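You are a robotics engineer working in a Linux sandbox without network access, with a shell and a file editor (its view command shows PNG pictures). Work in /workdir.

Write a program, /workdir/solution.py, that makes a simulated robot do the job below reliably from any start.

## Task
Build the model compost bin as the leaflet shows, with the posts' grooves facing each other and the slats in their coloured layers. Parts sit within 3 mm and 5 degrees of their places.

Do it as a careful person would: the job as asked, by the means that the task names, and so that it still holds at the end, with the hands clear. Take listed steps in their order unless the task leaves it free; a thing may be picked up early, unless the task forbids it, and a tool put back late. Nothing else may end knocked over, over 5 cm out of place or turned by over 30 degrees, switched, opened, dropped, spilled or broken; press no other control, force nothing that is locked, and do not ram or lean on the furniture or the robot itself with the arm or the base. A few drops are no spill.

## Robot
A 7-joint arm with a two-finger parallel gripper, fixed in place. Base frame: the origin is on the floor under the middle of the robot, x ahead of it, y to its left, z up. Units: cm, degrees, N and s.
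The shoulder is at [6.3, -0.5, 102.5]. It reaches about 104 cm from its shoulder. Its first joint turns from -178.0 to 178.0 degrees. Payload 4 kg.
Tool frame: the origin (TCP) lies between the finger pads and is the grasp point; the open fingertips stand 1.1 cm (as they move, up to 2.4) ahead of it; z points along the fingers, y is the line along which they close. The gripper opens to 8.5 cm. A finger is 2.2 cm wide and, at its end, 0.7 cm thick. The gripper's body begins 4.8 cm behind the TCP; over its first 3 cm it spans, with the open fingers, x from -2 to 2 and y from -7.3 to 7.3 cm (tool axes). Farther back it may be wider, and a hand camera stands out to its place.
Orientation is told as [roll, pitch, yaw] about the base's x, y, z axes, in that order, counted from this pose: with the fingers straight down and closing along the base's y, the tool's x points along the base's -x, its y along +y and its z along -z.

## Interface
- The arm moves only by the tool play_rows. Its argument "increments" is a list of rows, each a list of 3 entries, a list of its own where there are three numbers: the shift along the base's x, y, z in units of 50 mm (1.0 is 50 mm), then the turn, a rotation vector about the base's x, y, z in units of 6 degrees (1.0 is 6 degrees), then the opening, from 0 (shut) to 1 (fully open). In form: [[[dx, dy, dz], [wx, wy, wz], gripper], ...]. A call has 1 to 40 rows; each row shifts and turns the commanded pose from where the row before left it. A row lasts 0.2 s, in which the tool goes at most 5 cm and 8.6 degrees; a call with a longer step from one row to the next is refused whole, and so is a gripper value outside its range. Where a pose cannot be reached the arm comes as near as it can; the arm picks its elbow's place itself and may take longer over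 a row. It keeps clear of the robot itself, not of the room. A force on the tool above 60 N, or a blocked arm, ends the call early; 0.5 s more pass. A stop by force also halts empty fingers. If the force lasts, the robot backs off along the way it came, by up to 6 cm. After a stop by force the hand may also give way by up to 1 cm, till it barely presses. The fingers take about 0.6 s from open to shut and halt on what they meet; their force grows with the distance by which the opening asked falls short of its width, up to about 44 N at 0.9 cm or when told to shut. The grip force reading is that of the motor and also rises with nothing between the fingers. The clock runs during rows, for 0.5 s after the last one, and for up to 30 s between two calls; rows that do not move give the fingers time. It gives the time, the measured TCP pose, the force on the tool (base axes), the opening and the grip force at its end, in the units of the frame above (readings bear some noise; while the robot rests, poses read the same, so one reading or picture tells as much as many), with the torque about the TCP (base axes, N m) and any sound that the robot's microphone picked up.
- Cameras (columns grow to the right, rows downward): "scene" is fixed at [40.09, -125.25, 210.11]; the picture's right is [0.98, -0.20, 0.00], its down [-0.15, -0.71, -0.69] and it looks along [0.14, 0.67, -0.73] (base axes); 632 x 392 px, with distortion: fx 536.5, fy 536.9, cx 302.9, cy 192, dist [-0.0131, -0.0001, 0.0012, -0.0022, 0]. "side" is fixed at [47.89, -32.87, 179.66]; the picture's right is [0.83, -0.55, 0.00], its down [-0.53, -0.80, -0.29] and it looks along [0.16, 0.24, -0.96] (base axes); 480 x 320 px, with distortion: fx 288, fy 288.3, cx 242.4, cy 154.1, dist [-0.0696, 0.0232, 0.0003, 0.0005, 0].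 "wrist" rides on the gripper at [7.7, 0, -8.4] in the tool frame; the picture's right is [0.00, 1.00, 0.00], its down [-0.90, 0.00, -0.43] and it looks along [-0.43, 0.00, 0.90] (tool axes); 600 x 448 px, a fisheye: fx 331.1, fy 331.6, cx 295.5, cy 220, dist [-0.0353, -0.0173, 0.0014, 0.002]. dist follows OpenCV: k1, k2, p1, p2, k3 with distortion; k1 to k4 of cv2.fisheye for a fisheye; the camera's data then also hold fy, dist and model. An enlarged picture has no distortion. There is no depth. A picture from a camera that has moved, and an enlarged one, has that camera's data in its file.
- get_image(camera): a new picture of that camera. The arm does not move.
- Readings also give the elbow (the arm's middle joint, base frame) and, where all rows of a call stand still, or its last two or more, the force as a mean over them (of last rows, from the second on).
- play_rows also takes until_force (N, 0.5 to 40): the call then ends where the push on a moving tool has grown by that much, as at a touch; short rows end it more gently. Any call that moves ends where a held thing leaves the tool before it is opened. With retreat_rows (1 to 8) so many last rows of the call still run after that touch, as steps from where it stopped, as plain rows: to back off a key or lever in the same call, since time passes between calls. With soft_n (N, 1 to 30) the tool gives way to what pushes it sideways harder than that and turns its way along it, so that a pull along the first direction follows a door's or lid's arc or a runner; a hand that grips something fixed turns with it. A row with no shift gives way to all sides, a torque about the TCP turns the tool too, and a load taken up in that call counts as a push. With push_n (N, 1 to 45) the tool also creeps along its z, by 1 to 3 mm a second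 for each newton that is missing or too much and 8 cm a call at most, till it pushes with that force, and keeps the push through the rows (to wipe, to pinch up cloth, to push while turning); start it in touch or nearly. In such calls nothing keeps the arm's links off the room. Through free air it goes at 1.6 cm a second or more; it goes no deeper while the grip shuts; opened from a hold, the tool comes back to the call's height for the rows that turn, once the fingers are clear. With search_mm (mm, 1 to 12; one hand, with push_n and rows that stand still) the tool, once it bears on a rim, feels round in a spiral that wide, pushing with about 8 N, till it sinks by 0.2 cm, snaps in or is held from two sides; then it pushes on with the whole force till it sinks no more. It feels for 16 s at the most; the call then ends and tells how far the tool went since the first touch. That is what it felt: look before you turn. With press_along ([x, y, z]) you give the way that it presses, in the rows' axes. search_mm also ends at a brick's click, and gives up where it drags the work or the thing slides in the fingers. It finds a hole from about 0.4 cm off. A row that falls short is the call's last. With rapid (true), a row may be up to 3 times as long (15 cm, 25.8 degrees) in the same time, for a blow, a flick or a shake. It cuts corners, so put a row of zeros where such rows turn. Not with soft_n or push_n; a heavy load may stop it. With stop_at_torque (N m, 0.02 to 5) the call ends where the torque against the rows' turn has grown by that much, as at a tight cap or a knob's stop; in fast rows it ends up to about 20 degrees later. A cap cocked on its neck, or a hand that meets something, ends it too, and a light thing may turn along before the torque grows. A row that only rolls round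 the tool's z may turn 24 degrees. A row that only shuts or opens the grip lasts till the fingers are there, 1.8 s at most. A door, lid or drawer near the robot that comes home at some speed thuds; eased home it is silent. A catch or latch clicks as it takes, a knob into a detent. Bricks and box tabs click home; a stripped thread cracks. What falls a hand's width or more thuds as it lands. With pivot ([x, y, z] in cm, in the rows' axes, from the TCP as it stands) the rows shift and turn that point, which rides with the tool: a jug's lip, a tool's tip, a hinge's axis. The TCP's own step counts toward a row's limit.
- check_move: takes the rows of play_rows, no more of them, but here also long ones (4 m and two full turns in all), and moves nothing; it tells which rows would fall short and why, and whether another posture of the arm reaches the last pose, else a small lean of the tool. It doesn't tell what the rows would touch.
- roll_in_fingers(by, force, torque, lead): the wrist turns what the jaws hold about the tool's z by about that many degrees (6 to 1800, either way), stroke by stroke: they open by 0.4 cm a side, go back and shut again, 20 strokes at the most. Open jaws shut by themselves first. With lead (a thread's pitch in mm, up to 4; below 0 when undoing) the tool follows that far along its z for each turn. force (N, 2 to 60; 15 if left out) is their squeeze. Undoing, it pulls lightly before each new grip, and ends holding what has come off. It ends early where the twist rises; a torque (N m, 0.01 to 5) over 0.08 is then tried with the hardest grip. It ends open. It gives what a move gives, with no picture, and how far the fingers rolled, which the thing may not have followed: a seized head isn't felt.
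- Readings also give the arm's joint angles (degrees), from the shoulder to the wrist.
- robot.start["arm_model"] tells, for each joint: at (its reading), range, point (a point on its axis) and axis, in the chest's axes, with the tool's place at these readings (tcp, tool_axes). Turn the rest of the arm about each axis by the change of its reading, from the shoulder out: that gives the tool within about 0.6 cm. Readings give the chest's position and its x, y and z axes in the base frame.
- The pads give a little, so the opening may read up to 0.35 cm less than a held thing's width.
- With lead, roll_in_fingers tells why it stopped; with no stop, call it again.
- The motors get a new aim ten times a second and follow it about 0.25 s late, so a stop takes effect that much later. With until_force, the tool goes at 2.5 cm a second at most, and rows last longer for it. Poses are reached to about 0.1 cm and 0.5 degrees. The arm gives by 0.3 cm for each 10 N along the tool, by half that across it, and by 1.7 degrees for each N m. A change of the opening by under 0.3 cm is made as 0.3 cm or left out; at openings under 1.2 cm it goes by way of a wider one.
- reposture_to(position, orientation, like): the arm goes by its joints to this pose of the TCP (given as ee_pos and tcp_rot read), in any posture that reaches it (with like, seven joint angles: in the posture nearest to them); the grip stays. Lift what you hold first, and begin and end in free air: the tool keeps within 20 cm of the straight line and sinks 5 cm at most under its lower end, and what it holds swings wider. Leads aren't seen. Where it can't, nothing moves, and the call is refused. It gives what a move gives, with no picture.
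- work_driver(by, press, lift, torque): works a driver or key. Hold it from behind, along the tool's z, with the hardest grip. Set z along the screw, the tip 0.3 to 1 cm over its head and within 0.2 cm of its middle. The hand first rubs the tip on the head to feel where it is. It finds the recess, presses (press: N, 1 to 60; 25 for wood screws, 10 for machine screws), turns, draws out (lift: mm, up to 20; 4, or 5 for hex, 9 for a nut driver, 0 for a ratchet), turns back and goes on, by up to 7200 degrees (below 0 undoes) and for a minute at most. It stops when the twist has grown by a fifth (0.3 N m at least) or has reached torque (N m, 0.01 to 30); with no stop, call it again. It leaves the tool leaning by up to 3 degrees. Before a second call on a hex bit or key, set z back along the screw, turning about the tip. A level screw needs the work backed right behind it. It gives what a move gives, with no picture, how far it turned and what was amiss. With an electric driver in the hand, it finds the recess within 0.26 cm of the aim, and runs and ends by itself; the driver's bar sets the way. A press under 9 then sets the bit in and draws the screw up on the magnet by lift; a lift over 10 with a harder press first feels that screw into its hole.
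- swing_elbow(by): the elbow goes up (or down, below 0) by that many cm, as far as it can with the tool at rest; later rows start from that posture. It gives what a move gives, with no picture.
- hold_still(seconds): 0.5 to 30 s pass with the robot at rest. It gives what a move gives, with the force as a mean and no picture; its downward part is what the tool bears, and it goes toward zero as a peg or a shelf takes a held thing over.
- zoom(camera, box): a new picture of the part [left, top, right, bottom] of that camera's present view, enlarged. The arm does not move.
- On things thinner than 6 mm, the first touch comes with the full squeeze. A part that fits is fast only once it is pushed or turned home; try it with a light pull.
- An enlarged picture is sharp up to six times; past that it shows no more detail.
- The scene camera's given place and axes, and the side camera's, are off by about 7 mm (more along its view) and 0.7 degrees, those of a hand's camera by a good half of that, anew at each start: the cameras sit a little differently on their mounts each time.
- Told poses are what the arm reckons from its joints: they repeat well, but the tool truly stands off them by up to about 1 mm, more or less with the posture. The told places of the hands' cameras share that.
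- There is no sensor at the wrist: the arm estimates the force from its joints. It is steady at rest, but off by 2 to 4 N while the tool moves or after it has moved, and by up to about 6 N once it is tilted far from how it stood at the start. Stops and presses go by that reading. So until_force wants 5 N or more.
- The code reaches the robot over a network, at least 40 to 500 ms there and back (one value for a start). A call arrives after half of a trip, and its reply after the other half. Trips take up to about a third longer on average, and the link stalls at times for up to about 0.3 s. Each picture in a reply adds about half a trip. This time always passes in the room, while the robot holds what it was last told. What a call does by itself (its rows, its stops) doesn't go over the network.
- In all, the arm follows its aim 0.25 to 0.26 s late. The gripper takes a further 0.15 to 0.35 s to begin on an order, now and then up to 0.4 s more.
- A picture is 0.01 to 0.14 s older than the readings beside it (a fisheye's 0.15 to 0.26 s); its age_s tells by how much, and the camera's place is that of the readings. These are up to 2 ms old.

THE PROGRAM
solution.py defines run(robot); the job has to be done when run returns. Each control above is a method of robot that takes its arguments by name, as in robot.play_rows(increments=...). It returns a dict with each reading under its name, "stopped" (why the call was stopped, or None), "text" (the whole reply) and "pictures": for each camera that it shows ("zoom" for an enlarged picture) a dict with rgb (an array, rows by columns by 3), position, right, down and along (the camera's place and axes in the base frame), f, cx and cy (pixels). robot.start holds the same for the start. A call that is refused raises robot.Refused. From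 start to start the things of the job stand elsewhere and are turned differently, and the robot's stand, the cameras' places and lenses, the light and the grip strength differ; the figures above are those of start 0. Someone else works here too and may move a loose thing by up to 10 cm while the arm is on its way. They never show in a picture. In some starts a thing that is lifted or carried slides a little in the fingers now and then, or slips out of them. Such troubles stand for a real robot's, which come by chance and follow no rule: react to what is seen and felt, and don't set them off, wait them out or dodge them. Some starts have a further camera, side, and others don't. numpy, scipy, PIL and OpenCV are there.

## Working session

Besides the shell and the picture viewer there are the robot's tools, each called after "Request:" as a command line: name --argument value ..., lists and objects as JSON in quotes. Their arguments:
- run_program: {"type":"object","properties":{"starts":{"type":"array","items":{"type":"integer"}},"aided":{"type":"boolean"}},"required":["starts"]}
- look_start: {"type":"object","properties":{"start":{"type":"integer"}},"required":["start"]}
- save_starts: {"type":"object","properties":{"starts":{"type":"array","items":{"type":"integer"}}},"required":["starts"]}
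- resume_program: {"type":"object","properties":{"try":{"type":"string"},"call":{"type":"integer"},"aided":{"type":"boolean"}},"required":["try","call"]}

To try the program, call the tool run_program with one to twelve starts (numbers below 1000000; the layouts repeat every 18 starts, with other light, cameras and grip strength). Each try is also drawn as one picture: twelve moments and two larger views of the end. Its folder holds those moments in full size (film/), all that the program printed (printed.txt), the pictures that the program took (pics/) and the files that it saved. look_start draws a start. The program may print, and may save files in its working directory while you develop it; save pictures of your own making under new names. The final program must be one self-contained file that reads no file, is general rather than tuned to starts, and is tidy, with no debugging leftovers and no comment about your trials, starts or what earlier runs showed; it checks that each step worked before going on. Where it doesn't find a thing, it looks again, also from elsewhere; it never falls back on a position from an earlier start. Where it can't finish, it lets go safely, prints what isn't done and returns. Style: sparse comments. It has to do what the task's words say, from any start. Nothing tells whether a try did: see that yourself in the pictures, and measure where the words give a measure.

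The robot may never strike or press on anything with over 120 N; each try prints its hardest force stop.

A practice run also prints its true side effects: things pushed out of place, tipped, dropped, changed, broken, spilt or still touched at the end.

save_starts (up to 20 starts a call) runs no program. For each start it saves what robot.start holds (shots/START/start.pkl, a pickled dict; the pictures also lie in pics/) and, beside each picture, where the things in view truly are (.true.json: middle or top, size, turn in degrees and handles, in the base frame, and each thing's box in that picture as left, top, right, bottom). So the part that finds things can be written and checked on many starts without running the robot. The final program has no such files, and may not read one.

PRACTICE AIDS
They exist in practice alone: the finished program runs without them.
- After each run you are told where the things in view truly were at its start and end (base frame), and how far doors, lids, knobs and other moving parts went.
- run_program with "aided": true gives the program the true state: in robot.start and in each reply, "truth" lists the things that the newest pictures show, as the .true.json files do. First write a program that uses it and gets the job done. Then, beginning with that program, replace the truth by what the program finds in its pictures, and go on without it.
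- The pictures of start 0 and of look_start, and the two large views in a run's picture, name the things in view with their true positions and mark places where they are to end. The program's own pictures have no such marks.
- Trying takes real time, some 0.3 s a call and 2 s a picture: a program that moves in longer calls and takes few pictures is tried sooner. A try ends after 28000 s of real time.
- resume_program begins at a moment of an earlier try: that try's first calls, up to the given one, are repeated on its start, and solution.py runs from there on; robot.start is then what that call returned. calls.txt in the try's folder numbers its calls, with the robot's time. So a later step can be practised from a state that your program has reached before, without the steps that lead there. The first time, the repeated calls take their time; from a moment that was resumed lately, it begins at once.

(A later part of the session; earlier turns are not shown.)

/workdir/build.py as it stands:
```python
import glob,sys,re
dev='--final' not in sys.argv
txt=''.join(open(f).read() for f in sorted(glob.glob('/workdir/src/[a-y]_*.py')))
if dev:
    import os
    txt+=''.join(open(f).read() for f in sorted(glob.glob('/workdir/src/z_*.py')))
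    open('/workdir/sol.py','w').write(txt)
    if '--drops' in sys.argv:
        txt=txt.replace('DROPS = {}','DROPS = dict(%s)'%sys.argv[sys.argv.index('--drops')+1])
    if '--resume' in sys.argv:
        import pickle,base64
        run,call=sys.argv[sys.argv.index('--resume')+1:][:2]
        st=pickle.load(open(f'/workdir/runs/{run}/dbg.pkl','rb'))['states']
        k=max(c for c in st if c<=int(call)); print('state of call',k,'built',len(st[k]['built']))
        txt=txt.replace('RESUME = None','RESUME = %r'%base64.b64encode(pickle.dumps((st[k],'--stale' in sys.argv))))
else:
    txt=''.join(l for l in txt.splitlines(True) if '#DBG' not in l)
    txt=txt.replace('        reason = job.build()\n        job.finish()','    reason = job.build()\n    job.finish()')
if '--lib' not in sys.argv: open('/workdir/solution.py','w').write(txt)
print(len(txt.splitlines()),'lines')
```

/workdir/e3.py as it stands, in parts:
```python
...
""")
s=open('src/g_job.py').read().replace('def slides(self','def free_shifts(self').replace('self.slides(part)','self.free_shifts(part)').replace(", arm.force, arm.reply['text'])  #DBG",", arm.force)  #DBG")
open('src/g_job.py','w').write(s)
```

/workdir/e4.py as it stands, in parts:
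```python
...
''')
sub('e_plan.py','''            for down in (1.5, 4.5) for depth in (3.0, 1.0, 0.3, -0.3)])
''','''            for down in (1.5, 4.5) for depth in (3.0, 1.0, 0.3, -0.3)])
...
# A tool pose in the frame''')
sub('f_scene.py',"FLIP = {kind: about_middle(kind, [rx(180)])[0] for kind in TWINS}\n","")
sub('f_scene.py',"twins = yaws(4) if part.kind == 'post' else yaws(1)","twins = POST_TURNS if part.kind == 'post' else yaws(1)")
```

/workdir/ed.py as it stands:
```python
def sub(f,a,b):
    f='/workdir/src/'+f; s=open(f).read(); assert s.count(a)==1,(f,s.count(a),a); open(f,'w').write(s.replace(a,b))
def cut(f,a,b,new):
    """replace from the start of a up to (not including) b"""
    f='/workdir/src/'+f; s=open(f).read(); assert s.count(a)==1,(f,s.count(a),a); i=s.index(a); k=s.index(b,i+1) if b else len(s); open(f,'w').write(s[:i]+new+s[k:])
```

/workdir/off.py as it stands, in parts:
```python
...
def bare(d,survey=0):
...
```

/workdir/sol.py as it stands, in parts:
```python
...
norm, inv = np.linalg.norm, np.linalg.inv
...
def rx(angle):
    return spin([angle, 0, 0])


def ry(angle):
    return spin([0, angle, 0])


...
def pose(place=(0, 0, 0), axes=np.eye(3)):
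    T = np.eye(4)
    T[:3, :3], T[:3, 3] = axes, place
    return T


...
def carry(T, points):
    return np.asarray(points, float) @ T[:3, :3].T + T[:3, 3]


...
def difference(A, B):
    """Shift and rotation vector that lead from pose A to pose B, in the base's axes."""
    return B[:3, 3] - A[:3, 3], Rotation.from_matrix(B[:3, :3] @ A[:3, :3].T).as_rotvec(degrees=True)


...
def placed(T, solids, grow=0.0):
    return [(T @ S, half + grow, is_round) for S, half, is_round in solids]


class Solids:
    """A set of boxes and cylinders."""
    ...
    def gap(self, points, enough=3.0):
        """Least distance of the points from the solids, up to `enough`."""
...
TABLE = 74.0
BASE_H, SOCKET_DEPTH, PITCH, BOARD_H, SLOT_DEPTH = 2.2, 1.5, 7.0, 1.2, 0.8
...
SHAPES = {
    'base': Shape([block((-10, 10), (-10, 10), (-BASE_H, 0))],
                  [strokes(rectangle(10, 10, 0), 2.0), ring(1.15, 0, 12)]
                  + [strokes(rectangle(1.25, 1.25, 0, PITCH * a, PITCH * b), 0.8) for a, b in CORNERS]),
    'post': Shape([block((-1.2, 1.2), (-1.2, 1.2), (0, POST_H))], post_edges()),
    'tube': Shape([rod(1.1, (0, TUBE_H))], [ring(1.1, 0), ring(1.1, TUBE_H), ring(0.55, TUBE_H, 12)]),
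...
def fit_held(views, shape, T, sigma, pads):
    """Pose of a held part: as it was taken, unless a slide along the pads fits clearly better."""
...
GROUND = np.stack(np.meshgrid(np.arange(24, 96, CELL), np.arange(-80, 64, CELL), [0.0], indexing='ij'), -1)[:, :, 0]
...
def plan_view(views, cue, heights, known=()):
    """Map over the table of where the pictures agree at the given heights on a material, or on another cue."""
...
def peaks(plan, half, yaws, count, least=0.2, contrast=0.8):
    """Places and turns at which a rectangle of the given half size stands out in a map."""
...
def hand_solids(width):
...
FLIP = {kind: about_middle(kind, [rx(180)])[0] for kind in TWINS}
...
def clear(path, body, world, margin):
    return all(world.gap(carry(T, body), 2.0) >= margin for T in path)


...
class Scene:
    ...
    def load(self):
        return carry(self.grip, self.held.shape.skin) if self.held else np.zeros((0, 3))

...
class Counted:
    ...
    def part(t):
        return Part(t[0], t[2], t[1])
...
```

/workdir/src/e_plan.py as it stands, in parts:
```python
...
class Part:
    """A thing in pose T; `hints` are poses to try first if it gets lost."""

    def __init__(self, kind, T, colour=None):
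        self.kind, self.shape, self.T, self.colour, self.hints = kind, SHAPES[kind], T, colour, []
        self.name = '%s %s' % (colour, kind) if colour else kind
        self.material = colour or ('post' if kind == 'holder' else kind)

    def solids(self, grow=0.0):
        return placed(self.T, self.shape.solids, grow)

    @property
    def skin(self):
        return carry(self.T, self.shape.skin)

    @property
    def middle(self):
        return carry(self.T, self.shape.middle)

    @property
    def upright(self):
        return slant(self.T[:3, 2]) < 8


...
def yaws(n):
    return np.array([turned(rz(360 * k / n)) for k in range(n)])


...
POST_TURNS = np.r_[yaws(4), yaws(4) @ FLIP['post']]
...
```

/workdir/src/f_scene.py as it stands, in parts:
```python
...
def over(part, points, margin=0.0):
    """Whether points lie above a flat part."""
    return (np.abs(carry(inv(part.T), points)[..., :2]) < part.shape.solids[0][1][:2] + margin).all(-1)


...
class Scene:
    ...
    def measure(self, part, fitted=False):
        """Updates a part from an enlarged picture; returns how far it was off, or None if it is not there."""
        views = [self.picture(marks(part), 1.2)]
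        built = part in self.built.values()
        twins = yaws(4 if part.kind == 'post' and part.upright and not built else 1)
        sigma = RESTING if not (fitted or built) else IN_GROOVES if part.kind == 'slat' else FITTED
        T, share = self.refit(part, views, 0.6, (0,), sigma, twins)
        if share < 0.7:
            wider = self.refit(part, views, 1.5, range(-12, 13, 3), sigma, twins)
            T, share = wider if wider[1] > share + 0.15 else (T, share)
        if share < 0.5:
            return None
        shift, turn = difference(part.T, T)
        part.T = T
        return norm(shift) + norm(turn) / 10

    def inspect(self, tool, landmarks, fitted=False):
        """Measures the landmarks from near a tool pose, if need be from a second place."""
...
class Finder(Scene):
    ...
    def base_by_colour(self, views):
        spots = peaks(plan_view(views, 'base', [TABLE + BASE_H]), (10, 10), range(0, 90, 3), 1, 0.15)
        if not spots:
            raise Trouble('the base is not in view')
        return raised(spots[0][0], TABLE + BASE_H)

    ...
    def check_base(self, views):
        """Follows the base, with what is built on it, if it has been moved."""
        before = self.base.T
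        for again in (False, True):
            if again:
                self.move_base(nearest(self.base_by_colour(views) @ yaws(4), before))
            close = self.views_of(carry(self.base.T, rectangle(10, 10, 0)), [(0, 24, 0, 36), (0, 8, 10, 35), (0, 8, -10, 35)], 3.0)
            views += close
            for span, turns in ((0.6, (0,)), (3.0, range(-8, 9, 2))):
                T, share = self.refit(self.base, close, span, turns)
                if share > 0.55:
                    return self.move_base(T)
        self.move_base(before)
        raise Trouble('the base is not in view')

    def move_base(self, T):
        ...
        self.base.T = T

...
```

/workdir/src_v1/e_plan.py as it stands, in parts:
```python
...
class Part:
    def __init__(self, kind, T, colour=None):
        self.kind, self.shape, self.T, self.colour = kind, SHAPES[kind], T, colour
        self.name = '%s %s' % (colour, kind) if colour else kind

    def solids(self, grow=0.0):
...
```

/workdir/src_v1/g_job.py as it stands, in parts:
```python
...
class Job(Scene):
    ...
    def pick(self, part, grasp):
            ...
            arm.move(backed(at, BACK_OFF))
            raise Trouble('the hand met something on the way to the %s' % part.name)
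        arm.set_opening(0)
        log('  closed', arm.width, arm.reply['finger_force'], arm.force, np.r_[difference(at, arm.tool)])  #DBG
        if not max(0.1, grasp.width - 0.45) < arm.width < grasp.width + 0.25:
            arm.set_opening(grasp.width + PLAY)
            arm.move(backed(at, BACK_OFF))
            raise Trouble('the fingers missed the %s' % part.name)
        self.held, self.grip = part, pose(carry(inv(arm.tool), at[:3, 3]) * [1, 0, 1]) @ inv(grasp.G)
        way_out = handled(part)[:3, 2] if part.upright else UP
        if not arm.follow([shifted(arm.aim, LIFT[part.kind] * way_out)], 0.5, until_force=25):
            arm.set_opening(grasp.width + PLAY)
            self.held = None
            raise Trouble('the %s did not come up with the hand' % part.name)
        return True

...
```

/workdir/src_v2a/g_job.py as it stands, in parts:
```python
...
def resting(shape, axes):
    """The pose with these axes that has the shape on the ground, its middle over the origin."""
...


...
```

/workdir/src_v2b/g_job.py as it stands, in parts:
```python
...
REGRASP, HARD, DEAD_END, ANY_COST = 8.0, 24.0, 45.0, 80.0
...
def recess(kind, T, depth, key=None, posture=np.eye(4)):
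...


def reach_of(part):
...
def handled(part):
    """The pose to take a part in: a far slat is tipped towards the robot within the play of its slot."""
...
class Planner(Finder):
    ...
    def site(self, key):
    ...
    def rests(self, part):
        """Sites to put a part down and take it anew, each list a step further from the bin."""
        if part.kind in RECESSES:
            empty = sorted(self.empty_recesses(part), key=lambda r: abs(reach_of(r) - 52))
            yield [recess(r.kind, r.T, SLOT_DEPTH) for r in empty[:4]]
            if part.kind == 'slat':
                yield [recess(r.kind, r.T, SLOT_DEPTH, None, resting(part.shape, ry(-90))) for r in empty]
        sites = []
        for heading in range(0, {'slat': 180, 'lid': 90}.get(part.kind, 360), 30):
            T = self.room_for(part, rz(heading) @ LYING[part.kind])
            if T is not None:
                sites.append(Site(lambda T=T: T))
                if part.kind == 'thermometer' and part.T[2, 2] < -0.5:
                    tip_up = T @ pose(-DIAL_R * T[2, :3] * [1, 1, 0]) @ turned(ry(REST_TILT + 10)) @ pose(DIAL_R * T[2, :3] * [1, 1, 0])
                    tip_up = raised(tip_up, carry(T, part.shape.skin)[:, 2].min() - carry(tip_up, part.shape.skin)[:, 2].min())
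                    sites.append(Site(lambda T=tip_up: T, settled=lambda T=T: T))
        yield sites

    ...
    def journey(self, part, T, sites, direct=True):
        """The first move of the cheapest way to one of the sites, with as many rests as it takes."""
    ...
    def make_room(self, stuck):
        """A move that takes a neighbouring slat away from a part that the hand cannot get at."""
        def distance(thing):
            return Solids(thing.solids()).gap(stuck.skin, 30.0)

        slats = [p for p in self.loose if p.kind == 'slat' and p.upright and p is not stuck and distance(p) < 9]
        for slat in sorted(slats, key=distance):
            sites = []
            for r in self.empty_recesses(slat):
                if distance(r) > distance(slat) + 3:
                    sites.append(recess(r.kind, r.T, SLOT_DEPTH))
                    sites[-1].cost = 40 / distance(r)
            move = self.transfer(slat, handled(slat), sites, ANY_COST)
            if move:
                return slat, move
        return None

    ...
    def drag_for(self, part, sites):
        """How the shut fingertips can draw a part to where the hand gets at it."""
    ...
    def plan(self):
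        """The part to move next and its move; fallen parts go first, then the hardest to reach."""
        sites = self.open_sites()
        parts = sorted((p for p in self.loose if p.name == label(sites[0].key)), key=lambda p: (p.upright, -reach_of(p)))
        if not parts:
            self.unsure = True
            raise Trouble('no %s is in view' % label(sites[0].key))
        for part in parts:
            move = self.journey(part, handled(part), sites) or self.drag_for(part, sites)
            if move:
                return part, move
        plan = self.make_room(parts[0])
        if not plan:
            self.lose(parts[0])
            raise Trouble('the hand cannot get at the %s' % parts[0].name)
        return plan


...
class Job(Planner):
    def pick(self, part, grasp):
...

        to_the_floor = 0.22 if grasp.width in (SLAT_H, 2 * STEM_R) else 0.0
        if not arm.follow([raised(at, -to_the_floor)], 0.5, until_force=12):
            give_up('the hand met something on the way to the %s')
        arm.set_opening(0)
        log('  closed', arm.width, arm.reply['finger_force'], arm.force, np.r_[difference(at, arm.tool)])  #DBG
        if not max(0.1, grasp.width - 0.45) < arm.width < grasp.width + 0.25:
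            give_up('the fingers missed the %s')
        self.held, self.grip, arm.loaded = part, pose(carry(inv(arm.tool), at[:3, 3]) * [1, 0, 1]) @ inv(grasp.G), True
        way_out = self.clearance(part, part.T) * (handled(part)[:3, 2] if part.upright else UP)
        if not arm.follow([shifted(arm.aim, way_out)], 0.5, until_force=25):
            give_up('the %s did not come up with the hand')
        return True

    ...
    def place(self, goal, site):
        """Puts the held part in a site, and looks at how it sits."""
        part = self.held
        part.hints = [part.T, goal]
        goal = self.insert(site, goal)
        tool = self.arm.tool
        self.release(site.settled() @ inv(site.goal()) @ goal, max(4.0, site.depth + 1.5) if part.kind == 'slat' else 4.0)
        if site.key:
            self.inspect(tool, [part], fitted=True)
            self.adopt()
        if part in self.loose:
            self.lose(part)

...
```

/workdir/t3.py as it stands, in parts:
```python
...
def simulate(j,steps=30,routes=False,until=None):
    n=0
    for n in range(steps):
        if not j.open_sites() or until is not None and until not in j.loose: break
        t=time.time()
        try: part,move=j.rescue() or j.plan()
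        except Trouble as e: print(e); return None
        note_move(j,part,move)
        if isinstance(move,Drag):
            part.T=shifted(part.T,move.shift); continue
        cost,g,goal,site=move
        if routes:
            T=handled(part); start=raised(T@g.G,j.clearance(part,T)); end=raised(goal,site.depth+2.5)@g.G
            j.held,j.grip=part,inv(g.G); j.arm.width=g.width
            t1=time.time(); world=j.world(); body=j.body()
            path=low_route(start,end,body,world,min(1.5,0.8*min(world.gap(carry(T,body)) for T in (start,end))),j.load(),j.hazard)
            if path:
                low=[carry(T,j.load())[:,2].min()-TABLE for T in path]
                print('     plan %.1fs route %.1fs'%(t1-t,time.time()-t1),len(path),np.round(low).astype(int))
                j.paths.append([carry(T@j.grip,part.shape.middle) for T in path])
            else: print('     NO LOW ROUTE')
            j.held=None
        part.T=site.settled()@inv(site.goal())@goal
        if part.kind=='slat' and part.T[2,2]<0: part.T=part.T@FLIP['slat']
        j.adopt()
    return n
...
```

```bash
cd /workdir && cat > e5.py <<'EOF'
from ed import *
sub('e_plan.py', '''        self.kind, self.shape, self.T, self.colour, self.hints = kind, SHAPES[kind], T, colour, []
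''', '''        self.kind, self.shape, self.T, self.colour = kind, SHAPES[kind], T, colour
        self.hints, self.parked = [], False
''')
sub('e_plan.py', '''    """A thing in pose T; `hints` are poses to try first if it gets lost."""
''', '''    """A thing in pose T; `hints` are poses to try first if it gets lost. It is `parked` if no way to the bin was open."""
''')
sub('f_scene.py', '''        twins = yaws(4 if part.kind == 'post' and part.upright and not built else 1)
''', '''        standing_post = part.kind == 'post' and abs(part.T[2, 2]) > 0.99
        twins = POST_TURNS if standing_post and not built else yaws(1)
''')
sub('f_scene.py', '''        if share < 0.5:
            return None
        shift, turn''', '''        if share < (0.65 if standing_post and built else 0.5):
            return None
        shift, turn''')
sub('f_scene.py', '''        spots = peaks(plan_view(views, 'base', [TABLE + BASE_H]), (10, 10), range(0, 90, 3), 1, 0.15)
''', '''        zone = over(self.base, GROUND, 13.0) if self.calibrated else True
        spots = peaks(plan_view(views, 'base', [TABLE + BASE_H]) * zone, (10, 10), range(0, 90, 3), 1, 0.15)
''')
sub('f_scene.py', '''                if share > 0.55:
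                    return self.move_base(T)
''', '''                if share > (0.35 if norm(difference(before, T)[0]) < 0.3 else 0.55):
                    return self.move_base(T)
''')
sub('g_job.py', '''        """A move that takes a neighbouring slat away from a part that the hand cannot get at."""
        def distance(thing):
            return Solids(thing.solids()).gap(stuck.skin, 30.0)

        slats = [p for p in self.loose if p.kind == 'slat' and p.upright and p is not stuck and distance(p) < 9]
''', '''        """A move that takes a slat away from a part that the hand cannot get at, or frees a near slot for a parked one."""
        def distance(thing):
            return reach_of(thing) if stuck.parked else Solids(thing.solids()).gap(stuck.skin, 30.0)

        slats = [p for p in self.loose if p.kind == 'slat' and p.upright and p is not stuck and (stuck.parked or distance(p) < 9)]
''')
sub('g_job.py', '''            move = self.journey(part, handled(part), sites) or self.drag_for(part, sites)
            if move:
                return part, move
''', '''            move = self.journey(part, handled(part), sites)
            if move and part.parked and move[3].cost > DEAD_END:
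                continue
            move = move or self.drag_for(part, sites)
            if move:
                return part, move
''')
sub('g_job.py', '''        self.held, self.grip, arm.loaded = part, pose(carry(inv(arm.tool), at[:3, 3]) * [1, 0, 1]) @ inv(grasp.G), True
''', '''        self.held, self.grip = part, pose(carry(inv(arm.tool), at[:3, 3]) * [1, 0, 1]) @ inv(grasp.G)
        arm.loaded, part.parked = True, False
''')
sub('g_job.py', '''        if site.key:
            self.inspect(tool, [part], fitted=True)
''', '''        part.parked = site.cost > DEAD_END
        if site.key:
            self.inspect(tool, [part], fitted=True)
''')
EOF
python e5.py; sed -i 's/        part.T=site.settled()@inv(site.goal())@goal/        part.T=site.settled()@inv(site.goal())@goal; part.parked=site.cost>DEAD_END/' t3.py; python build.py --lib; time python t7.py 019_start16 | cut -c1-150
```

```text
2191 lines
# 019_start16 [('brown slat', array([ 46.45, -42.92,  75.5 ]))]
== rest z90 [ 47.76 -42.83] brown slat [ 46.45 -42.92  75.5 ] z90 cost 57.4 leans 0 0 w 3.2 [0.   2.18 1.6 ] t 0 real 8 call 0
== ('slat', 0, 0) brown slat [63.59  1.1  76.07] z0 cost 1.0 leans 15 15 w 0.6 [-1.37  0.    4.07] t 0 real 20 call 0
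== rest z90 [ 50.07 -41.17] brown slat [ 49.36 -42.83  75.5 ] z90 cost 34.6 leans 0 0 w 3.2 [0.   2.18 1.6 ] t 0 real 30 call 0
== rest z90 [63.58  2.7 ] brown slat [ 49.27 -39.79  75.5 ] z90 cost 22.2 leans 70 -20 w 3.2 [ 2.19 -1.68  1.6 ] t 0 real 35 call 0
== ('slat', 2, 0) brown slat [63.59  1.1  80.7 ] z90 cost 5.7 leans 70 -20 w 0.6 [ 0.99 -0.   -1.13] t 0 real 36 call 0
36.055877685546875
real	0m37.924s
user	0m37.981s
sys	0m0.088s
```

```bash
cd /workdir && cat > t9.py <<'EOF'
# can the planner right a post that stands upside down in a socket?
from t3 import *
lines=[]
sol.log=lambda *a: None if 'adopted' in a[0] else lines.append(' '.join(str(x) for x in a))
for run in sys.argv[1:]:
  d=load(run)
  for corner in range(4):
    j=bare(d); j.rescues=0
    posts=[p for p in j.loose if p.kind=='post']
    for k,p in enumerate(posts):
        p.T=j.site(('post',k)).goal()
        if k!=corner: j.loose.remove(p); j.built['post',k]=p
    part=posts[corner]; part.T=part.T@FLIP['post']; lines.clear(); t=time.time()
    r=simulate(j,8,until=part)
    print('#',run,corner,'steps',r,'OK' if part not in j.loose else 'FAIL','%.0fs'%(time.time()-t))
    for l in lines: print('     ',l[:l.index(' t 0')])
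EOF
time python t9.py 019_start6 019_start16 | cut -c1-150
```

```text
# 019_start6 0 steps 2 OK 2s
      == rest z90 [50.34 -4.7 ] post [ 42.87 -12.96  80.22] z180 cost 30.8 leans 75 -15 w 2.4 [0.  2.6 5.9]
      == ('post', 0) post [47.56 -9.51 77.38] z90 cost 7.2 leans -40 50 w 2.4 [ 0.    2.06 11.33]
the hand cannot get at the post
# 019_start6 1 steps None OK 3s
# 019_start6 2 steps 2 OK 2s
      == rest z90 [50.8  -6.72] post [55.49  2.29 80.23] z180 cost 21.7 leans 65 -25 w 2.4 [0.   1.89 5.72]
      == ('post', 2) post [50.8  -1.17 77.37] z90 cost 6.5 leans -35 55 w 2.4 [ 0.    1.71 10.8 ]
# 019_start6 3 steps 2 OK 2s
      == rest z90 [46.03  3.45] post [41.56  0.98 80.21] z180 cost 24.1 leans 60 -30 w 2.4 [-2.33  0.    5.26]
      == ('post', 3) post [48.81 -1.35 77.37] z90 cost 8.0 leans -20 70 w 2.4 [-2.53  0.   10.52]
the hand cannot get at the post
# 019_start16 0 steps None OK 3s
# 019_start16 1 steps 2 OK 2s
      == rest z90 [ 54.36 -20.91] post [ 62.51 -13.84  80.39] z180 cost 28.8 leans 65 -25 w 2.4 [0.   1.89 5.72]
      == ('post', 1) post [ 57.14 -16.1   77.53] z90 cost 6.4 leans 55 -35 w 2.4 [ 0.    1.54 11.8 ]
# 019_start16 2 steps 2 OK 1s
      == rest z90 [ 55.16 -21.37] post [ 48.65 -11.87  80.38] z180 cost 21.6 leans 60 -30 w 2.4 [-2.33  0.    5.26]
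      == ('post', 2) post [ 55.16 -15.82  77.53] z90 cost 6.3 leans -25 65 w 2.4 [-1.89  0.   10.48]
the hand cannot get at the post
# 019_start16 3 steps None OK 2s
real	0m18.017s
user	0m18.167s
sys	0m0.043s
```

```bash
cd /workdir && cat > e6.py <<'EOF'
from ed import *
sub('g_job.py', '''            if part.kind == 'slat':
                yield [recess(r.kind, r.T, SLOT_DEPTH, None, resting(part.shape, ry(-90))) for r in empty]
''', '''            if part.kind == 'slat' or part.T[2, 2] < -0.9:
                on_end = resting(part.shape, ry(-90) if part.kind == 'slat' else rx(180))
                yield [recess(r.kind, r.T, SLOT_DEPTH, None, on_end) for r in empty]
''')
EOF
python e6.py; python build.py --lib; python t9.py 019_start6 019_start16 | cut -c1-150 | grep -v "^      =="; for r in runs/017_* runs/019_*; do echo -n "$r: "; awk '/^==/{n=$0} /TROUBLE a part slipped/{print n}' $r/log.txt | sed -E 's/^== (\([^)]*\)|rest z[0-9]+ \[[^]]*\]) ([a-z ]+) \[.*/\2/' | tr '\n' ','; echo; done
```

```text
2192 lines
# 019_start6 0 steps 2 OK 2s
# 019_start6 1 steps 4 OK 7s
# 019_start6 2 steps 2 OK 2s
# 019_start6 3 steps 2 OK 3s
the hand cannot get at the post
# 019_start16 0 steps None OK 5s
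# 019_start16 1 steps 2 OK 2s
# 019_start16 2 steps 2 OK 1s
the hand cannot get at the post
# 019_start16 3 steps None OK 4s
runs/017_start10: 
runs/017_start11: 
runs/017_start13: brown slat,
runs/017_start3: yellow slat,yellow slat,
runs/017_start4: brown slat,green slat,green slat,yellow slat,yellow slat,
runs/017_start5: brown slat,green slat,yellow slat,
runs/017_start7: brown slat,green slat,thermometer,
runs/017_start8: post,brown slat,brown slat,green slat,yellow slat,
runs/019_start1: 
runs/019_start12: 
runs/019_start14: 
runs/019_start15: 
runs/019_start16: brown slat,brown slat,brown slat,
runs/019_start17: post,
runs/019_start2: 
runs/019_start6: post,brown slat,brown slat,brown slat,yellow slat,
runs/019_start9: 
```

```bash
cd /workdir && cat > t_gr4.py <<'EOF'
from off import *
import sys
sol.log=lambda *a:print(*a)
d=load(sys.argv[1])
for g in d['grips']:
    if g['shot'] in map(int,sys.argv[2:]):
        v=d['view'](g['shot']); v.hand=placed(v.tool,hand_solids(v.width))
        sh=SHAPES[g['kind']]
        S,share=fit_held([v],sh,g['T'],g['sigma'],g['pads'])
        print(g['shot'],g['kind'],'%.2f'%share,carry(S,sh.middle),[t['centre'] for t in g['truth']])
EOF
python t_gr4.py 019_start17 38 39 40 41 42; grep -n "grip post" runs/019_start17/log.txt | cut -c1-200
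```

```text
     tight 0.38 loose 0.92 [-1.82  0.01  2.3  -0.73 -2.05 -0.15]
40 post 0.92 [67.93  0.92 82.02] []
183:  [006] grip post share 0.96 shot 26 [ 59.97 -10.66  78.82] -3.8 moved [-0.01 -0.03 -0.04 -0.19  0.14  0.05]
212:  [011] grip post share 1.00 shot 31 [70.54 -7.88 78.76] 86.4 moved [-0.09 -0.03 -0.04  0.22 -0.21 -0.05]
243:  [016] grip post share 0.95 shot 36 [60.97  3.32 78.75] -93.6 moved [-0.08  0.02  0.02  0.09  0.06  0.  ]
272:  [021] grip post share 0.74 shot 41 [67.93  0.76 79.91] 176.5 moved [-1.44  0.02 -1.11 -0.22 -4.62 -0.2 ]
334:  [028] grip post share 0.85 shot 53 [63.27 -6.87 80.3 ] -123.3 moved [-0.   -0.02  0.06  0.17  0.05 -0.41]
398:  [036] grip post share 0.98 shot 71 [67.23  2.77 78.17] 176.1 moved [-0.11 -0.02  0.44  0.08 -1.35 -0.18]
```

```bash
cd /workdir && python build.py && rm -rf src_v2c && cp -r src src_v2c
```

```text
2192 lines
```

Request:
run_program --starts '[42,52,53,39,40,41,43,44,49,36]'

```text
start 42: the program ran to its end; ended at 2776 s after 1215 calls; force stops 0; side effects: none; picture: runs/020_start42/film.png
truly, at the start (base frame, cm): compost bin base middle [49.1, -5.3, 75.1], turned -175.0 degrees; brown slat middle [63.5, 16.0, 76.0], turned -90.0 degrees; brown slat middle [68.5, 16.0, 76.0], turned -90.0 degrees; brown slat middle [43.5, 16.0, 76.0], turned -90.0 degrees; brown slat middle [48.5, 16.0, 76.0], turned -90.0 degrees; green slat middle [48.5, 31.7, 76.0], turned -90.0 degrees; green slat middle [53.5, 31.7, 76.0], turned -90.0 degrees; green slat middle [58.5, 31.7, 76.0], turned -90.0 degrees; green slat middle [58.5, 16.0, 76.0], turned -90.0 degrees; yellow slat middle [43.5, 31.7, 76.0], turned -90.0 degrees; yellow slat middle [68.5, 31.7, 76.0], turned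 -90.0 degrees; yellow slat middle [53.5, 16.0, 76.0], turned -90.0 degrees; yellow slat middle [63.5, 31.7, 76.0], turned -90.0 degrees; grooved post middle [44.2, -22.0, 79.9], turned 1.0 degrees; grooved post middle [44.3, -28.8, 79.9], turned -89.0 degrees; grooved post middle [44.4, -35.6, 79.9], turned -179.0 degrees
truly, at the end (base frame, cm): compost bin base middle [49.2, -5.4, 75.1], turned -175.0 degrees; brown slat middle [56.2, -4.8, 77.8], turned -85.0 degrees; brown slat middle [42.2, -6.0, 77.8], turned -85.0 degrees; brown slat middle [48.6, 1.6, 77.8], turned -175.0 degrees; brown slat middle [49.8, -12.4, 77.8], turned -175.0 degrees; green slat middle [42.2, -6.0, 81.0], turned -85.0 degrees; green slat middle [49.8, -12.3, 81.0], turned 5.0 degrees; green slat middle [56.2, -4.8, 81.0], turned -85.0 degrees; green slat middle [48.6, 1.6, 81.0], turned -175.0 degrees; yellow slat middle [49.8, -12.4, 84.2], turned -175.0 degrees; yellow slat middle [42.2, -6.0, 84.2], turned 95.0 degrees; yellow slat middle [48.6, 1.6, 84.2], turned -175.0 degrees; yellow slat middle [56.2, -4.7, 84.2], turned 95.0 degrees; grooved post middle [41.6, 1.0, 80.3], turned -85.0 degrees; grooved post middle [42.9, -13.0, 80.3], turned 5.0 degrees; grooved post middle [56.8, -11.8, 80.3], turned 95.0 degrees
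trouble: a part slipped out of the fingers
trouble: a part slipped out of the fingers
trouble: the brown slat does not go in
trouble: the fingers missed the yellow slat
trouble: the hand cannot get at the brown slat
trouble: a part slipped out of the fingers
trouble: a part slipped out of the fingers
trouble: the hand cannot get at the yellow slat
built 19 real 2713 s waiting 1731 sim 2776.2 pics 261

start 52: the program ran to its end; ended at 1423 s after 641 calls; force stops 0; side effects: none; picture: runs/020_start52/film.png
truly, at the start (base frame, cm): compost bin base middle [54.5, -19.9, 75.1], turned -98.0 degrees; brown slat middle [63.5, 1.0, 76.0], turned -90.0 degrees; brown slat middle [68.5, 1.0, 76.0], turned -90.0 degrees; brown slat middle [43.5, 1.0, 76.0], turned -90.0 degrees; brown slat middle [48.5, 1.0, 76.0], turned -90.0 degrees; green slat middle [48.5, 16.7, 76.0], turned -90.0 degrees; green slat middle [53.5, 16.7, 76.0], turned -90.0 degrees; green slat middle [58.5, 16.7, 76.0], turned -90.0 degrees; green slat middle [58.5, 1.0, 76.0], turned -90.0 degrees; yellow slat middle [43.5, 16.7, 76.0], turned -90.0 degrees; yellow slat middle [68.5, 16.7, 76.0], turned -90.0 degrees; yellow slat middle [53.5, 1.0, 76.0], turned -90.0 degrees; yellow slat middle [63.5, 16.7, 76.0], turned -90.0 degrees; grooved post middle [43.3, -37.7, 79.9], turned 2.0 degrees; grooved post middle [43.5, -44.5, 79.9], turned -88.0 degrees; grooved post middle [43.7, -51.3, 79.9], turned -178.0 degrees
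truly, at the end (base frame, cm): compost bin base middle [54.5, -19.9, 75.1], turned -98.0 degrees; brown slat middle [47.5, -18.9, 77.8], turned 82.0 degrees; brown slat middle [61.4, -20.9, 77.8], turned -98.0 degrees; brown slat middle [55.5, -13.0, 77.8], turned 172.0 degrees; brown slat middle [53.5, -26.9, 77.8], turned 172.0 degrees; green slat middle [55.5, -13.0, 81.0], turned -8.0 degrees; green slat middle [53.5, -26.8, 81.0], turned 172.0 degrees; green slat middle [47.6, -18.9, 81.0], turned 82.0 degrees; green slat middle [61.4, -21.0, 81.0], turned -98.0 degrees; yellow slat middle [53.5, -26.8, 84.2], turned 171.0 degrees; yellow slat middle [61.4, -21.0, 84.2], turned 82.0 degrees; yellow slat middle [55.4, -13.0, 84.2], turned -8.0 degrees; yellow slat middle [47.5, -18.9, 84.2], turned 82.0 degrees; grooved post middle [62.4, -14.0, 80.3], turned 172.0 degrees; grooved post middle [60.5, -27.8, 80.3], turned 82.0 degrees; grooved post middle [48.5, -12.0, 80.3], turned -98.0 degrees
trouble: the fingers missed the lid
built 19 real 1351 s waiting 999 sim 1423.2 pics 130

start 53: the program ran to its end; ended at 1379 s after 631 calls; force stops 0; side effects: none; picture: runs/020_start53/film.png
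truly, at the start (base frame, cm): compost bin base middle [64.0, -4.0, 75.1], turned -94.0 degrees; brown slat middle [73.5, 16.0, 76.0], turned -90.0 degrees; brown slat middle [78.5, 16.0, 76.0], turned -90.0 degrees; brown slat middle [53.5, 16.0, 76.0], turned -90.0 degrees; brown slat middle [58.5, 16.0, 76.0], turned -90.0 degrees; green slat middle [58.5, 31.7, 76.0], turned -90.0 degrees; green slat middle [63.5, 31.7, 76.0], turned -90.0 degrees; green slat middle [68.5, 31.7, 76.0], turned -90.0 degrees; green slat middle [68.5, 16.0, 76.0], turned -90.0 degrees; yellow slat middle [53.5, 31.7, 76.0], turned -90.0 degrees; yellow slat middle [78.5, 31.7, 76.0], turned -90.0 degrees; yellow slat middle [63.5, 16.0, 76.0], turned -90.0 degrees; yellow slat middle [73.5, 31.7, 76.0], turned -90.0 degrees; grooved post middle [54.5, -22.3, 79.9], turned -2.0 degrees; grooved post middle [54.2, -29.1, 79.9], turned -92.0 degrees; grooved post middle [54.0, -35.9, 79.9], turned 178.0 degrees
truly, at the end (base frame, cm): compost bin base middle [64.0, -4.0, 75.1], turned -94.0 degrees; brown slat middle [57.1, -3.6, 77.8], turned 86.0 degrees; brown slat middle [71.0, -4.5, 77.8], turned 86.0 degrees; brown slat middle [63.5, -11.0, 77.8], turned -4.0 degrees; brown slat middle [64.5, 3.0, 77.8], turned -4.0 degrees; green slat middle [64.5, 3.0, 81.0], turned -4.0 degrees; green slat middle [71.1, -4.5, 81.0], turned 86.0 degrees; green slat middle [57.1, -3.6, 81.0], turned -94.0 degrees; green slat middle [63.5, -11.0, 81.0], turned -4.0 degrees; yellow slat middle [64.5, 3.0, 84.2], turned 176.0 degrees; yellow slat middle [71.1, -4.4, 84.2], turned 86.0 degrees; yellow slat middle [57.1, -3.6, 84.2], turned -94.0 degrees; yellow slat middle [63.6, -11.0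, 84.2], turned 176.0 degrees; grooved post middle [71.5, 2.5, 80.3], turned 177.0 degrees; grooved post middle [56.6, -10.5, 80.3], turned -4.0 degrees; grooved post middle [57.5, 3.5, 80.3], turned -94.0 degrees
trouble: a part slipped out of the fingers
trouble: a part slipped out of the fingers
built 19 real 1298 s waiting 955 sim 1378.9 pics 126

start 39: the program ran to its end; ended at 1504 s after 698 calls; force stops 0; side effects: none; picture: runs/020_start39/film.png
truly, at the start (base frame, cm): compost bin base middle [56.6, -9.6, 75.1], turned 90.0 degrees; brown slat middle [68.5, 11.0, 76.0], turned -90.0 degrees; brown slat middle [73.5, 11.0, 76.0], turned -90.0 degrees; brown slat middle [48.5, 11.0, 76.0], turned -90.0 degrees; brown slat middle [53.5, 11.0, 76.0], turned -90.0 degrees; green slat middle [53.5, 26.7, 76.0], turned -90.0 degrees; green slat middle [58.5, 26.7, 76.0], turned -90.0 degrees; green slat middle [63.5, 26.7, 76.0], turned -90.0 degrees; green slat middle [63.5, 11.0, 76.0], turned -90.0 degrees; yellow slat middle [48.5, 26.7, 76.0], turned -90.0 degrees; yellow slat middle [73.5, 26.7, 76.0], turned -90.0 degrees; yellow slat middle [58.5, 11.0, 76.0], turned -90.0 degrees; yellow slat middle [68.5, 26.7, 76.0], turned -90.0 degrees; grooved post middle [48.4, -27.2, 79.9], turned -4.0 degrees; grooved post middle [48.0, -34.0, 79.9], turned -94.0 degrees; grooved post middle [47.5, -40.8, 79.9], turned 176.0 degrees
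truly, at the end (base frame, cm): compost bin base middle [56.6, -9.6, 75.1], turned 90.0 degrees; brown slat middle [49.6, -9.8, 77.8], turned -89.0 degrees; brown slat middle [63.6, -9.6, 77.8], turned 91.0 degrees; brown slat middle [56.5, -2.7, 77.8], turned -179.0 degrees; brown slat middle [56.7, -16.7, 77.8], turned 0.0 degrees; green slat middle [56.7, -16.7, 81.0], turned 0.0 degrees; green slat middle [49.6, -9.8, 81.0], turned 91.0 degrees; green slat middle [63.6, -9.5, 81.0], turned 91.0 degrees; green slat middle [56.5, -2.7, 81.0], turned 1.0 degrees; yellow slat middle [56.4, -2.7, 84.2], turned -179.0 degrees; yellow slat middle [49.6, -9.7, 84.2], turned -89.0 degrees; yellow slat middle [56.7, -16.6, 84.2], turned -180.0 degrees; yellow slat middle [63.6, -9.5, 84.2], turned 91.0 degrees; grooved post middle [49.5, -2.7, 80.3], turned -90.0 degrees; grooved post middle [49.7, -16.7, 80.3], turned 1.0 degrees; grooved post middle [63.7, -16.6, 80.3], turned 90.0 degrees
trouble: a part slipped out of the fingers
trouble: a part slipped out of the fingers
built 19 real 1386 s waiting 1016 sim 1504.3 pics 144

start 40: the program ran to its end; ended at 1213 s after 611 calls; force stops 0; side effects: none; picture: runs/020_start40/film.png
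truly, at the start (base frame, cm): compost bin base middle [53.7, -14.7, 75.1], turned -93.0 degrees; brown slat middle [63.5, 6.0, 76.0], turned -90.0 degrees; brown slat middle [68.5, 6.0, 76.0], turned -90.0 degrees; brown slat middle [43.5, 6.0, 76.0], turned -90.0 degrees; brown slat middle [48.5, 6.0, 76.0], turned -90.0 degrees; green slat middle [48.5, 21.7, 76.0], turned -90.0 degrees; green slat middle [53.5, 21.7, 76.0], turned -90.0 degrees; green slat middle [58.5, 21.7, 76.0], turned -90.0 degrees; green slat middle [58.5, 6.0, 76.0], turned -90.0 degrees; yellow slat middle [43.5, 21.7, 76.0], turned -90.0 degrees; yellow slat middle [68.5, 21.7, 76.0], turned -90.0 degrees; yellow slat middle [53.5, 6.0, 76.0], turned -90.0 degrees; yellow slat middle [63.5, 21.7, 76.0], turned -90.0 degrees; grooved post middle [41.9, -31.9, 79.9], turned -2.0 degrees; grooved post middle [41.6, -38.7, 79.9], turned -92.0 degrees; grooved post middle [41.4, -45.5, 79.9], turned 178.0 degrees
truly, at the end (base frame, cm): compost bin base middle [53.7, -14.7, 75.1], turned -93.0 degrees; brown slat middle [46.7, -14.4, 77.8], turned -93.0 degrees; brown slat middle [60.7, -15.2, 77.8], turned 87.0 degrees; brown slat middle [53.3, -21.8, 77.8], turned 177.0 degrees; brown slat middle [54.1, -7.8, 77.8], turned 177.0 degrees; green slat middle [54.1, -7.8, 81.0], turned -3.0 degrees; green slat middle [53.4, -21.7, 81.0], turned 177.0 degrees; green slat middle [46.7, -14.4, 81.0], turned -93.0 degrees; green slat middle [60.7, -15.2, 81.0], turned -93.0 degrees; yellow slat middle [54.0, -7.8, 84.2], turned -3.0 degrees; yellow slat middle [46.7, -14.4, 84.2], turned -93.0 degrees; yellow slat middle [53.3, -21.7, 84.2], turned -3.0 degrees; yellow slat middle [60.7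, -15.2, 84.2], turned -93.0 degrees; grooved post middle [47.0, -7.4, 80.3], turned -93.0 degrees; grooved post middle [46.3, -21.4, 80.3], turned -3.0 degrees; grooved post middle [61.1, -8.1, 80.3], turned 177.0 degrees
built 19 real 1207 s waiting 831 sim 1212.6 pics 127

start 41: the program ran to its end; ended at 1244 s after 592 calls; force stops 0; side effects: none; picture: runs/020_start41/film.png
truly, at the start (base frame, cm): compost bin base middle [57.1, 0.0, 75.1], turned -89.0 degrees; brown slat middle [63.5, 21.0, 76.0], turned -90.0 degrees; brown slat middle [68.5, 21.0, 76.0], turned -90.0 degrees; brown slat middle [43.5, 21.0, 76.0], turned -90.0 degrees; brown slat middle [48.5, 21.0, 76.0], turned -90.0 degrees; green slat middle [48.5, 36.7, 76.0], turned -90.0 degrees; green slat middle [53.5, 36.7, 76.0], turned -90.0 degrees; green slat middle [58.5, 36.7, 76.0], turned -90.0 degrees; green slat middle [58.5, 21.0, 76.0], turned -90.0 degrees; yellow slat middle [43.5, 36.7, 76.0], turned -90.0 degrees; yellow slat middle [68.5, 36.7, 76.0], turned -90.0 degrees; yellow slat middle [53.5, 21.0, 76.0], turned -90.0 degrees; yellow slat middle [63.5, 36.7, 76.0], turned -90.0 degrees; grooved post middle [41.9, -16.3, 79.9], turned -3.0 degrees; grooved post middle [41.5, -23.1, 79.9], turned -93.0 degrees; grooved post middle [41.1, -29.9, 79.9], turned 177.0 degrees
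truly, at the end (base frame, cm): compost bin base middle [57.1, 0.0, 75.1], turned -89.0 degrees; brown slat middle [50.1, -0.1, 77.8], turned -89.0 degrees; brown slat middle [64.1, 0.1, 77.8], turned -89.0 degrees; brown slat middle [57.3, -7.0, 77.8], turned -179.0 degrees; brown slat middle [57.0, 7.0, 77.8], turned -179.0 degrees; green slat middle [57.0, 7.0, 81.0], turned 1.0 degrees; green slat middle [64.2, 0.1, 81.0], turned 91.0 degrees; green slat middle [50.1, -0.1, 81.0], turned -89.0 degrees; green slat middle [57.3, -7.0, 81.0], turned 1.0 degrees; yellow slat middle [57.1, 7.0, 84.2], turned 1.0 degrees; yellow slat middle [64.2, 0.1, 84.2], turned -88.0 degrees; yellow slat middle [57.2, -6.9, 84.2], turned 0.0 degrees; yellow slat middle [50.1, 0.0, 84.2], turned 91.0 degrees; grooved post middle [64.0, 7.1, 80.3], turned -180.0 degrees; grooved post middle [50.0, 6.9, 80.3], turned -90.0 degrees; grooved post middle [64.3, -6.9, 80.4], turned 91.0 degrees
built 19 real 1209 s waiting 866 sim 1244.4 pics 120

start 43: the program ran to its end; ended at 1605 s after 723 calls; force stops 0; side effects: none; picture: runs/020_start43/film.png
truly, at the start (base frame, cm): compost bin base middle [52.3, -9.0, 75.1], turned -175.0 degrees; brown slat middle [58.5, 11.0, 76.0], turned -90.0 degrees; brown slat middle [63.5, 11.0, 76.0], turned -90.0 degrees; brown slat middle [38.5, 11.0, 76.0], turned -90.0 degrees; brown slat middle [43.5, 11.0, 76.0], turned -90.0 degrees; green slat middle [43.5, 26.7, 76.0], turned -90.0 degrees; green slat middle [48.5, 26.7, 76.0], turned -90.0 degrees; green slat middle [53.5, 26.7, 76.0], turned -90.0 degrees; green slat middle [53.5, 11.0, 76.0], turned -90.0 degrees; yellow slat middle [38.5, 26.7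, 76.0], turned -90.0 degrees; yellow slat middle [63.5, 26.7, 76.0], turned -90.0 degrees; yellow slat middle [48.5, 11.0, 76.0], turned -90.0 degrees; yellow slat middle [58.5, 26.7, 76.0], turned -90.0 degrees; grooved post middle [38.7, -25.9, 79.9], turned -8.0 degrees; grooved post middle [37.7, -32.6, 79.9], turned -98.0 degrees; grooved post middle [36.8, -39.3, 79.9], turned 172.0 degrees
truly, at the end (base frame, cm): compost bin base middle [52.3, -9.0, 75.1], turned -175.0 degrees; brown slat middle [45.3, -9.7, 77.8], turned 95.0 degrees; brown slat middle [59.3, -8.5, 77.8], turned 95.0 degrees; brown slat middle [51.7, -2.1, 77.8], turned -175.0 degrees; brown slat middle [52.9, -16.1, 77.8], turned -175.0 degrees; green slat middle [51.7, -2.1, 81.0], turned 6.0 degrees; green slat middle [59.3, -8.4, 81.0], turned -85.0 degrees; green slat middle [45.4, -9.7, 81.0], turned 95.0 degrees; green slat middle [53.0, -16.0, 81.0], turned -175.0 degrees; yellow slat middle [51.7, -2.1, 84.2], turned 5.0 degrees; yellow slat middle [59.3, -8.5, 84.2], turned -84.0 degrees; yellow slat middle [53.0, -16.1, 84.2], turned -175.0 degrees; yellow slat middle [45.3, -9.8, 84.2], turned 95.0 degrees; grooved post middle [44.7, -2.7, 80.3], turned -85.0 degrees; grooved post middle [58.7, -1.4, 80.3], turned -175.0 degrees; grooved post middle [46.0, -16.7, 80.3], turned 5.0 degrees
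trouble: a part slipped out of the fingers
trouble: a part slipped out of the fingers
trouble: a part slipped out of the fingers
built 19 real 1478 s waiting 1067 sim 1605.1 pics 149

start 44: the program ran to its end; ended at 1308 s after 614 calls; force stops 0; side effects: none; picture: runs/020_start44/film.png
truly, at the start (base frame, cm): compost bin base middle [51.7, 0.2, 75.1], turned 9.0 degrees; brown slat middle [62.9, 20.6, 76.0], turned -90.0 degrees; brown slat middle [67.9, 20.6, 76.0], turned -90.0 degrees; brown slat middle [42.9, 20.8, 76.0], turned -90.0 degrees; brown slat middle [47.9, 20.7, 76.0], turned -90.0 degrees; green slat middle [48.0, 36.4, 76.0], turned -90.0 degrees; green slat middle [53.0, 36.4, 76.0], turned -90.0 degrees; green slat middle [58.0, 36.3, 76.0], turned -90.0 degrees; green slat middle [57.9, 20.6, 76.0], turned -90.0 degrees; yellow slat middle [43.0, 36.5, 76.0], turned -90.0 degrees; yellow slat middle [68.0, 36.3, 76.0], turned -90.0 degrees; yellow slat middle [52.9, 20.7, 76.0], turned -90.0 degrees; yellow slat middle [63.0, 36.3, 76.0], turned -90.0 degrees; grooved post middle [42.9, -17.0, 79.9], turned -2.0 degrees; grooved post middle [42.7, -23.8, 79.9], turned -92.0 degrees; grooved post middle [42.4, -30.6, 79.9], turned 178.0 degrees
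truly, at the end (base frame, cm): compost bin base middle [51.7, 0.2, 75.1], turned 9.0 degrees; brown slat middle [58.6, 1.4, 77.8], turned -81.0 degrees; brown slat middle [44.9, -1.0, 77.8], turned -81.0 degrees; brown slat middle [50.6, 7.1, 77.8], turned -171.0 degrees; brown slat middle [52.9, -6.7, 77.8], turned -171.0 degrees; green slat middle [50.6, 7.1, 81.0], turned 10.0 degrees; green slat middle [58.6, 1.4, 81.0], turned 99.0 degrees; green slat middle [44.8, -1.0, 81.0], turned -81.0 degrees; green slat middle [52.9, -6.6, 81.0], turned 10.0 degrees; yellow slat middle [58.6, 1.4, 84.2], turned 100.0 degrees; yellow slat middle [52.9, -6.7, 84.2], turned -171.0 degrees; yellow slat middle [50.6, 7.1, 84.2], turned 10.0 degrees; yellow slat middle [44.8, -0.9, 84.2], turned 99.0 degrees; grooved post middle [57.5, 8.3, 80.3], turned -171.0 degrees; grooved post middle [43.7, 6.0, 80.3], turned -81.0 degrees; grooved post middle [59.8, -5.5, 80.3], turned 99.0 degrees
built 19 real 1284 s waiting 903 sim 1308.1 pics 125

start 49: the program ran to its end; ended at 1596 s after 787 calls; force stops 0; side effects: none; picture: runs/020_start49/film.png
truly, at the start (base frame, cm): compost bin base middle [55.1, -4.0, 75.1], turned -90.0 degrees; brown slat middle [63.5, 16.0, 76.0], turned -90.0 degrees; brown slat middle [68.5, 16.0, 76.0], turned -90.0 degrees; brown slat middle [43.5, 16.0, 76.0], turned -90.0 degrees; brown slat middle [48.5, 16.0, 76.0], turned -90.0 degrees; green slat middle [48.5, 31.7, 76.0], turned -90.0 degrees; green slat middle [53.5, 31.7, 76.0], turned -90.0 degrees; green slat middle [58.5, 31.7, 76.0], turned -90.0 degrees; green slat middle [58.5, 16.0, 76.0], turned -90.0 degrees; yellow slat middle [43.5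, 31.7, 76.0], turned -90.0 degrees; yellow slat middle [68.5, 31.7, 76.0], turned -90.0 degrees; yellow slat middle [53.5, 16.0, 76.0], turned -90.0 degrees; yellow slat middle [63.5, 31.7, 76.0], turned -90.0 degrees; grooved post middle [44.0, -22.4, 79.9], turned -3.0 degrees; grooved post middle [43.6, -29.2, 79.9], turned -93.0 degrees; grooved post middle [43.3, -36.0, 79.9], turned 177.0 degrees
truly, at the end (base frame, cm): compost bin base middle [55.1, -4.0, 75.1], turned -90.0 degrees; brown slat middle [48.1, -4.1, 77.8], turned 90.0 degrees; brown slat middle [62.1, -4.0, 77.8], turned -90.0 degrees; brown slat middle [55.2, -11.0, 77.8], turned 1.0 degrees; brown slat middle [55.1, 3.0, 77.8], turned -180.0 degrees; green slat middle [55.2, -11.0, 81.0], turned -179.0 degrees; green slat middle [62.1, -3.9, 81.0], turned 90.0 degrees; green slat middle [48.0, -4.1, 81.0], turned 90.0 degrees; green slat middle [55.0, 3.0, 81.0], turned -180.0 degrees; yellow slat middle [55.0, 3.0, 84.2], turned -179.0 degrees; yellow slat middle [48.1, -4.1, 84.2], turned -90.0 degrees; yellow slat middle [62.1, -4.0, 84.2], turned -89.0 degrees; yellow slat middle [63.7, 31.7, 76.0], turned -90.0 degrees; grooved post middle [62.0, 3.0, 80.3], turned -179.0 degrees; grooved post middle [62.1, -11.0, 80.3], turned 90.0 degrees; grooved post middle [48.0, 2.9, 80.3], turned -90.0 degrees
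trouble: a part slipped out of the fingers
trouble: the brown slat does not go in
trouble: a part slipped out of the fingers
trouble: the hand cannot get at the yellow slat
trouble: the hand cannot get at the yellow slat
trouble: the hand cannot get at the yellow slat
trouble: the hand cannot get at the yellow slat
trouble: the hand cannot get at the yellow slat
trouble: the hand cannot get at the yellow slat
built 16 real 1592 s waiting 1139 sim 1596.4 pics 170
Not done (the hand cannot get at the yellow slat): yellow slat, lid, thermometer

start 36: the program ran to its end; ended at 1314 s after 596 calls; force stops 0; side effects: none; picture: runs/020_start36/film.png
truly, at the start (base frame, cm): compost bin base middle [64.1, -9.5, 75.1], turned -94.0 degrees; brown slat middle [73.5, 11.0, 76.0], turned -90.0 degrees; brown slat middle [78.5, 11.0, 76.0], turned -90.0 degrees; brown slat middle [53.5, 11.0, 76.0], turned -90.0 degrees; brown slat middle [58.5, 11.0, 76.0], turned -90.0 degrees; green slat middle [58.5, 26.7, 76.0], turned -90.0 degrees; green slat middle [63.5, 26.7, 76.0], turned -90.0 degrees; green slat middle [68.5, 26.7, 76.0], turned -90.0 degrees; green slat middle [68.5, 11.0, 76.0], turned -90.0 degrees; yellow slat middle [53.5, 26.7, 76.0], turned -90.0 degrees; yellow slat middle [78.5, 26.7, 76.0], turned -90.0 degrees; yellow slat middle [63.5, 11.0, 76.0], turned -90.0 degrees; yellow slat middle [73.5, 26.7, 76.0], turned -90.0 degrees; grooved post middle [53.0, -26.0, 79.9], turned -3.0 degrees; grooved post middle [52.7, -32.8, 79.9], turned -93.0 degrees; grooved post middle [52.3, -39.6, 79.9], turned 177.0 degrees
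truly, at the end (base frame, cm): compost bin base middle [64.1, -9.5, 75.1], turned -94.0 degrees; brown slat middle [71.1, -9.9, 77.8], turned -94.0 degrees; brown slat middle [57.1, -9.1, 77.8], turned -94.0 degrees; brown slat middle [64.6, -2.5, 77.8], turned 176.0 degrees; brown slat middle [63.7, -16.4, 77.8], turned -3.0 degrees; green slat middle [64.5, -2.5, 81.0], turned -3.0 degrees; green slat middle [71.1, -9.9, 81.0], turned -93.0 degrees; green slat middle [57.1, -9.1, 81.0], turned -94.0 degrees; green slat middle [63.6, -16.4, 81.0], turned -4.0 degrees; yellow slat middle [63.6, -16.4, 84.2], turned 176.0 degrees; yellow slat middle [71.1, -9.9, 84.2], turned 86.0 degrees; yellow slat middle [64.5, -2.5, 84.2], turned -3.0 degrees; yellow slat middle [57.1, -9.1, 84.2], turned -94.0 degrees; grooved post middle [71.5, -2.9, 80.3], turned 177.0 degrees; grooved post middle [70.7, -16.9, 80.3], turned 86.0 degrees; grooved post middle [57.5, -2.1, 80.3], turned -93.0 degrees
built 19 real 1272 s waiting 901 sim 1313.9 pics 121
```

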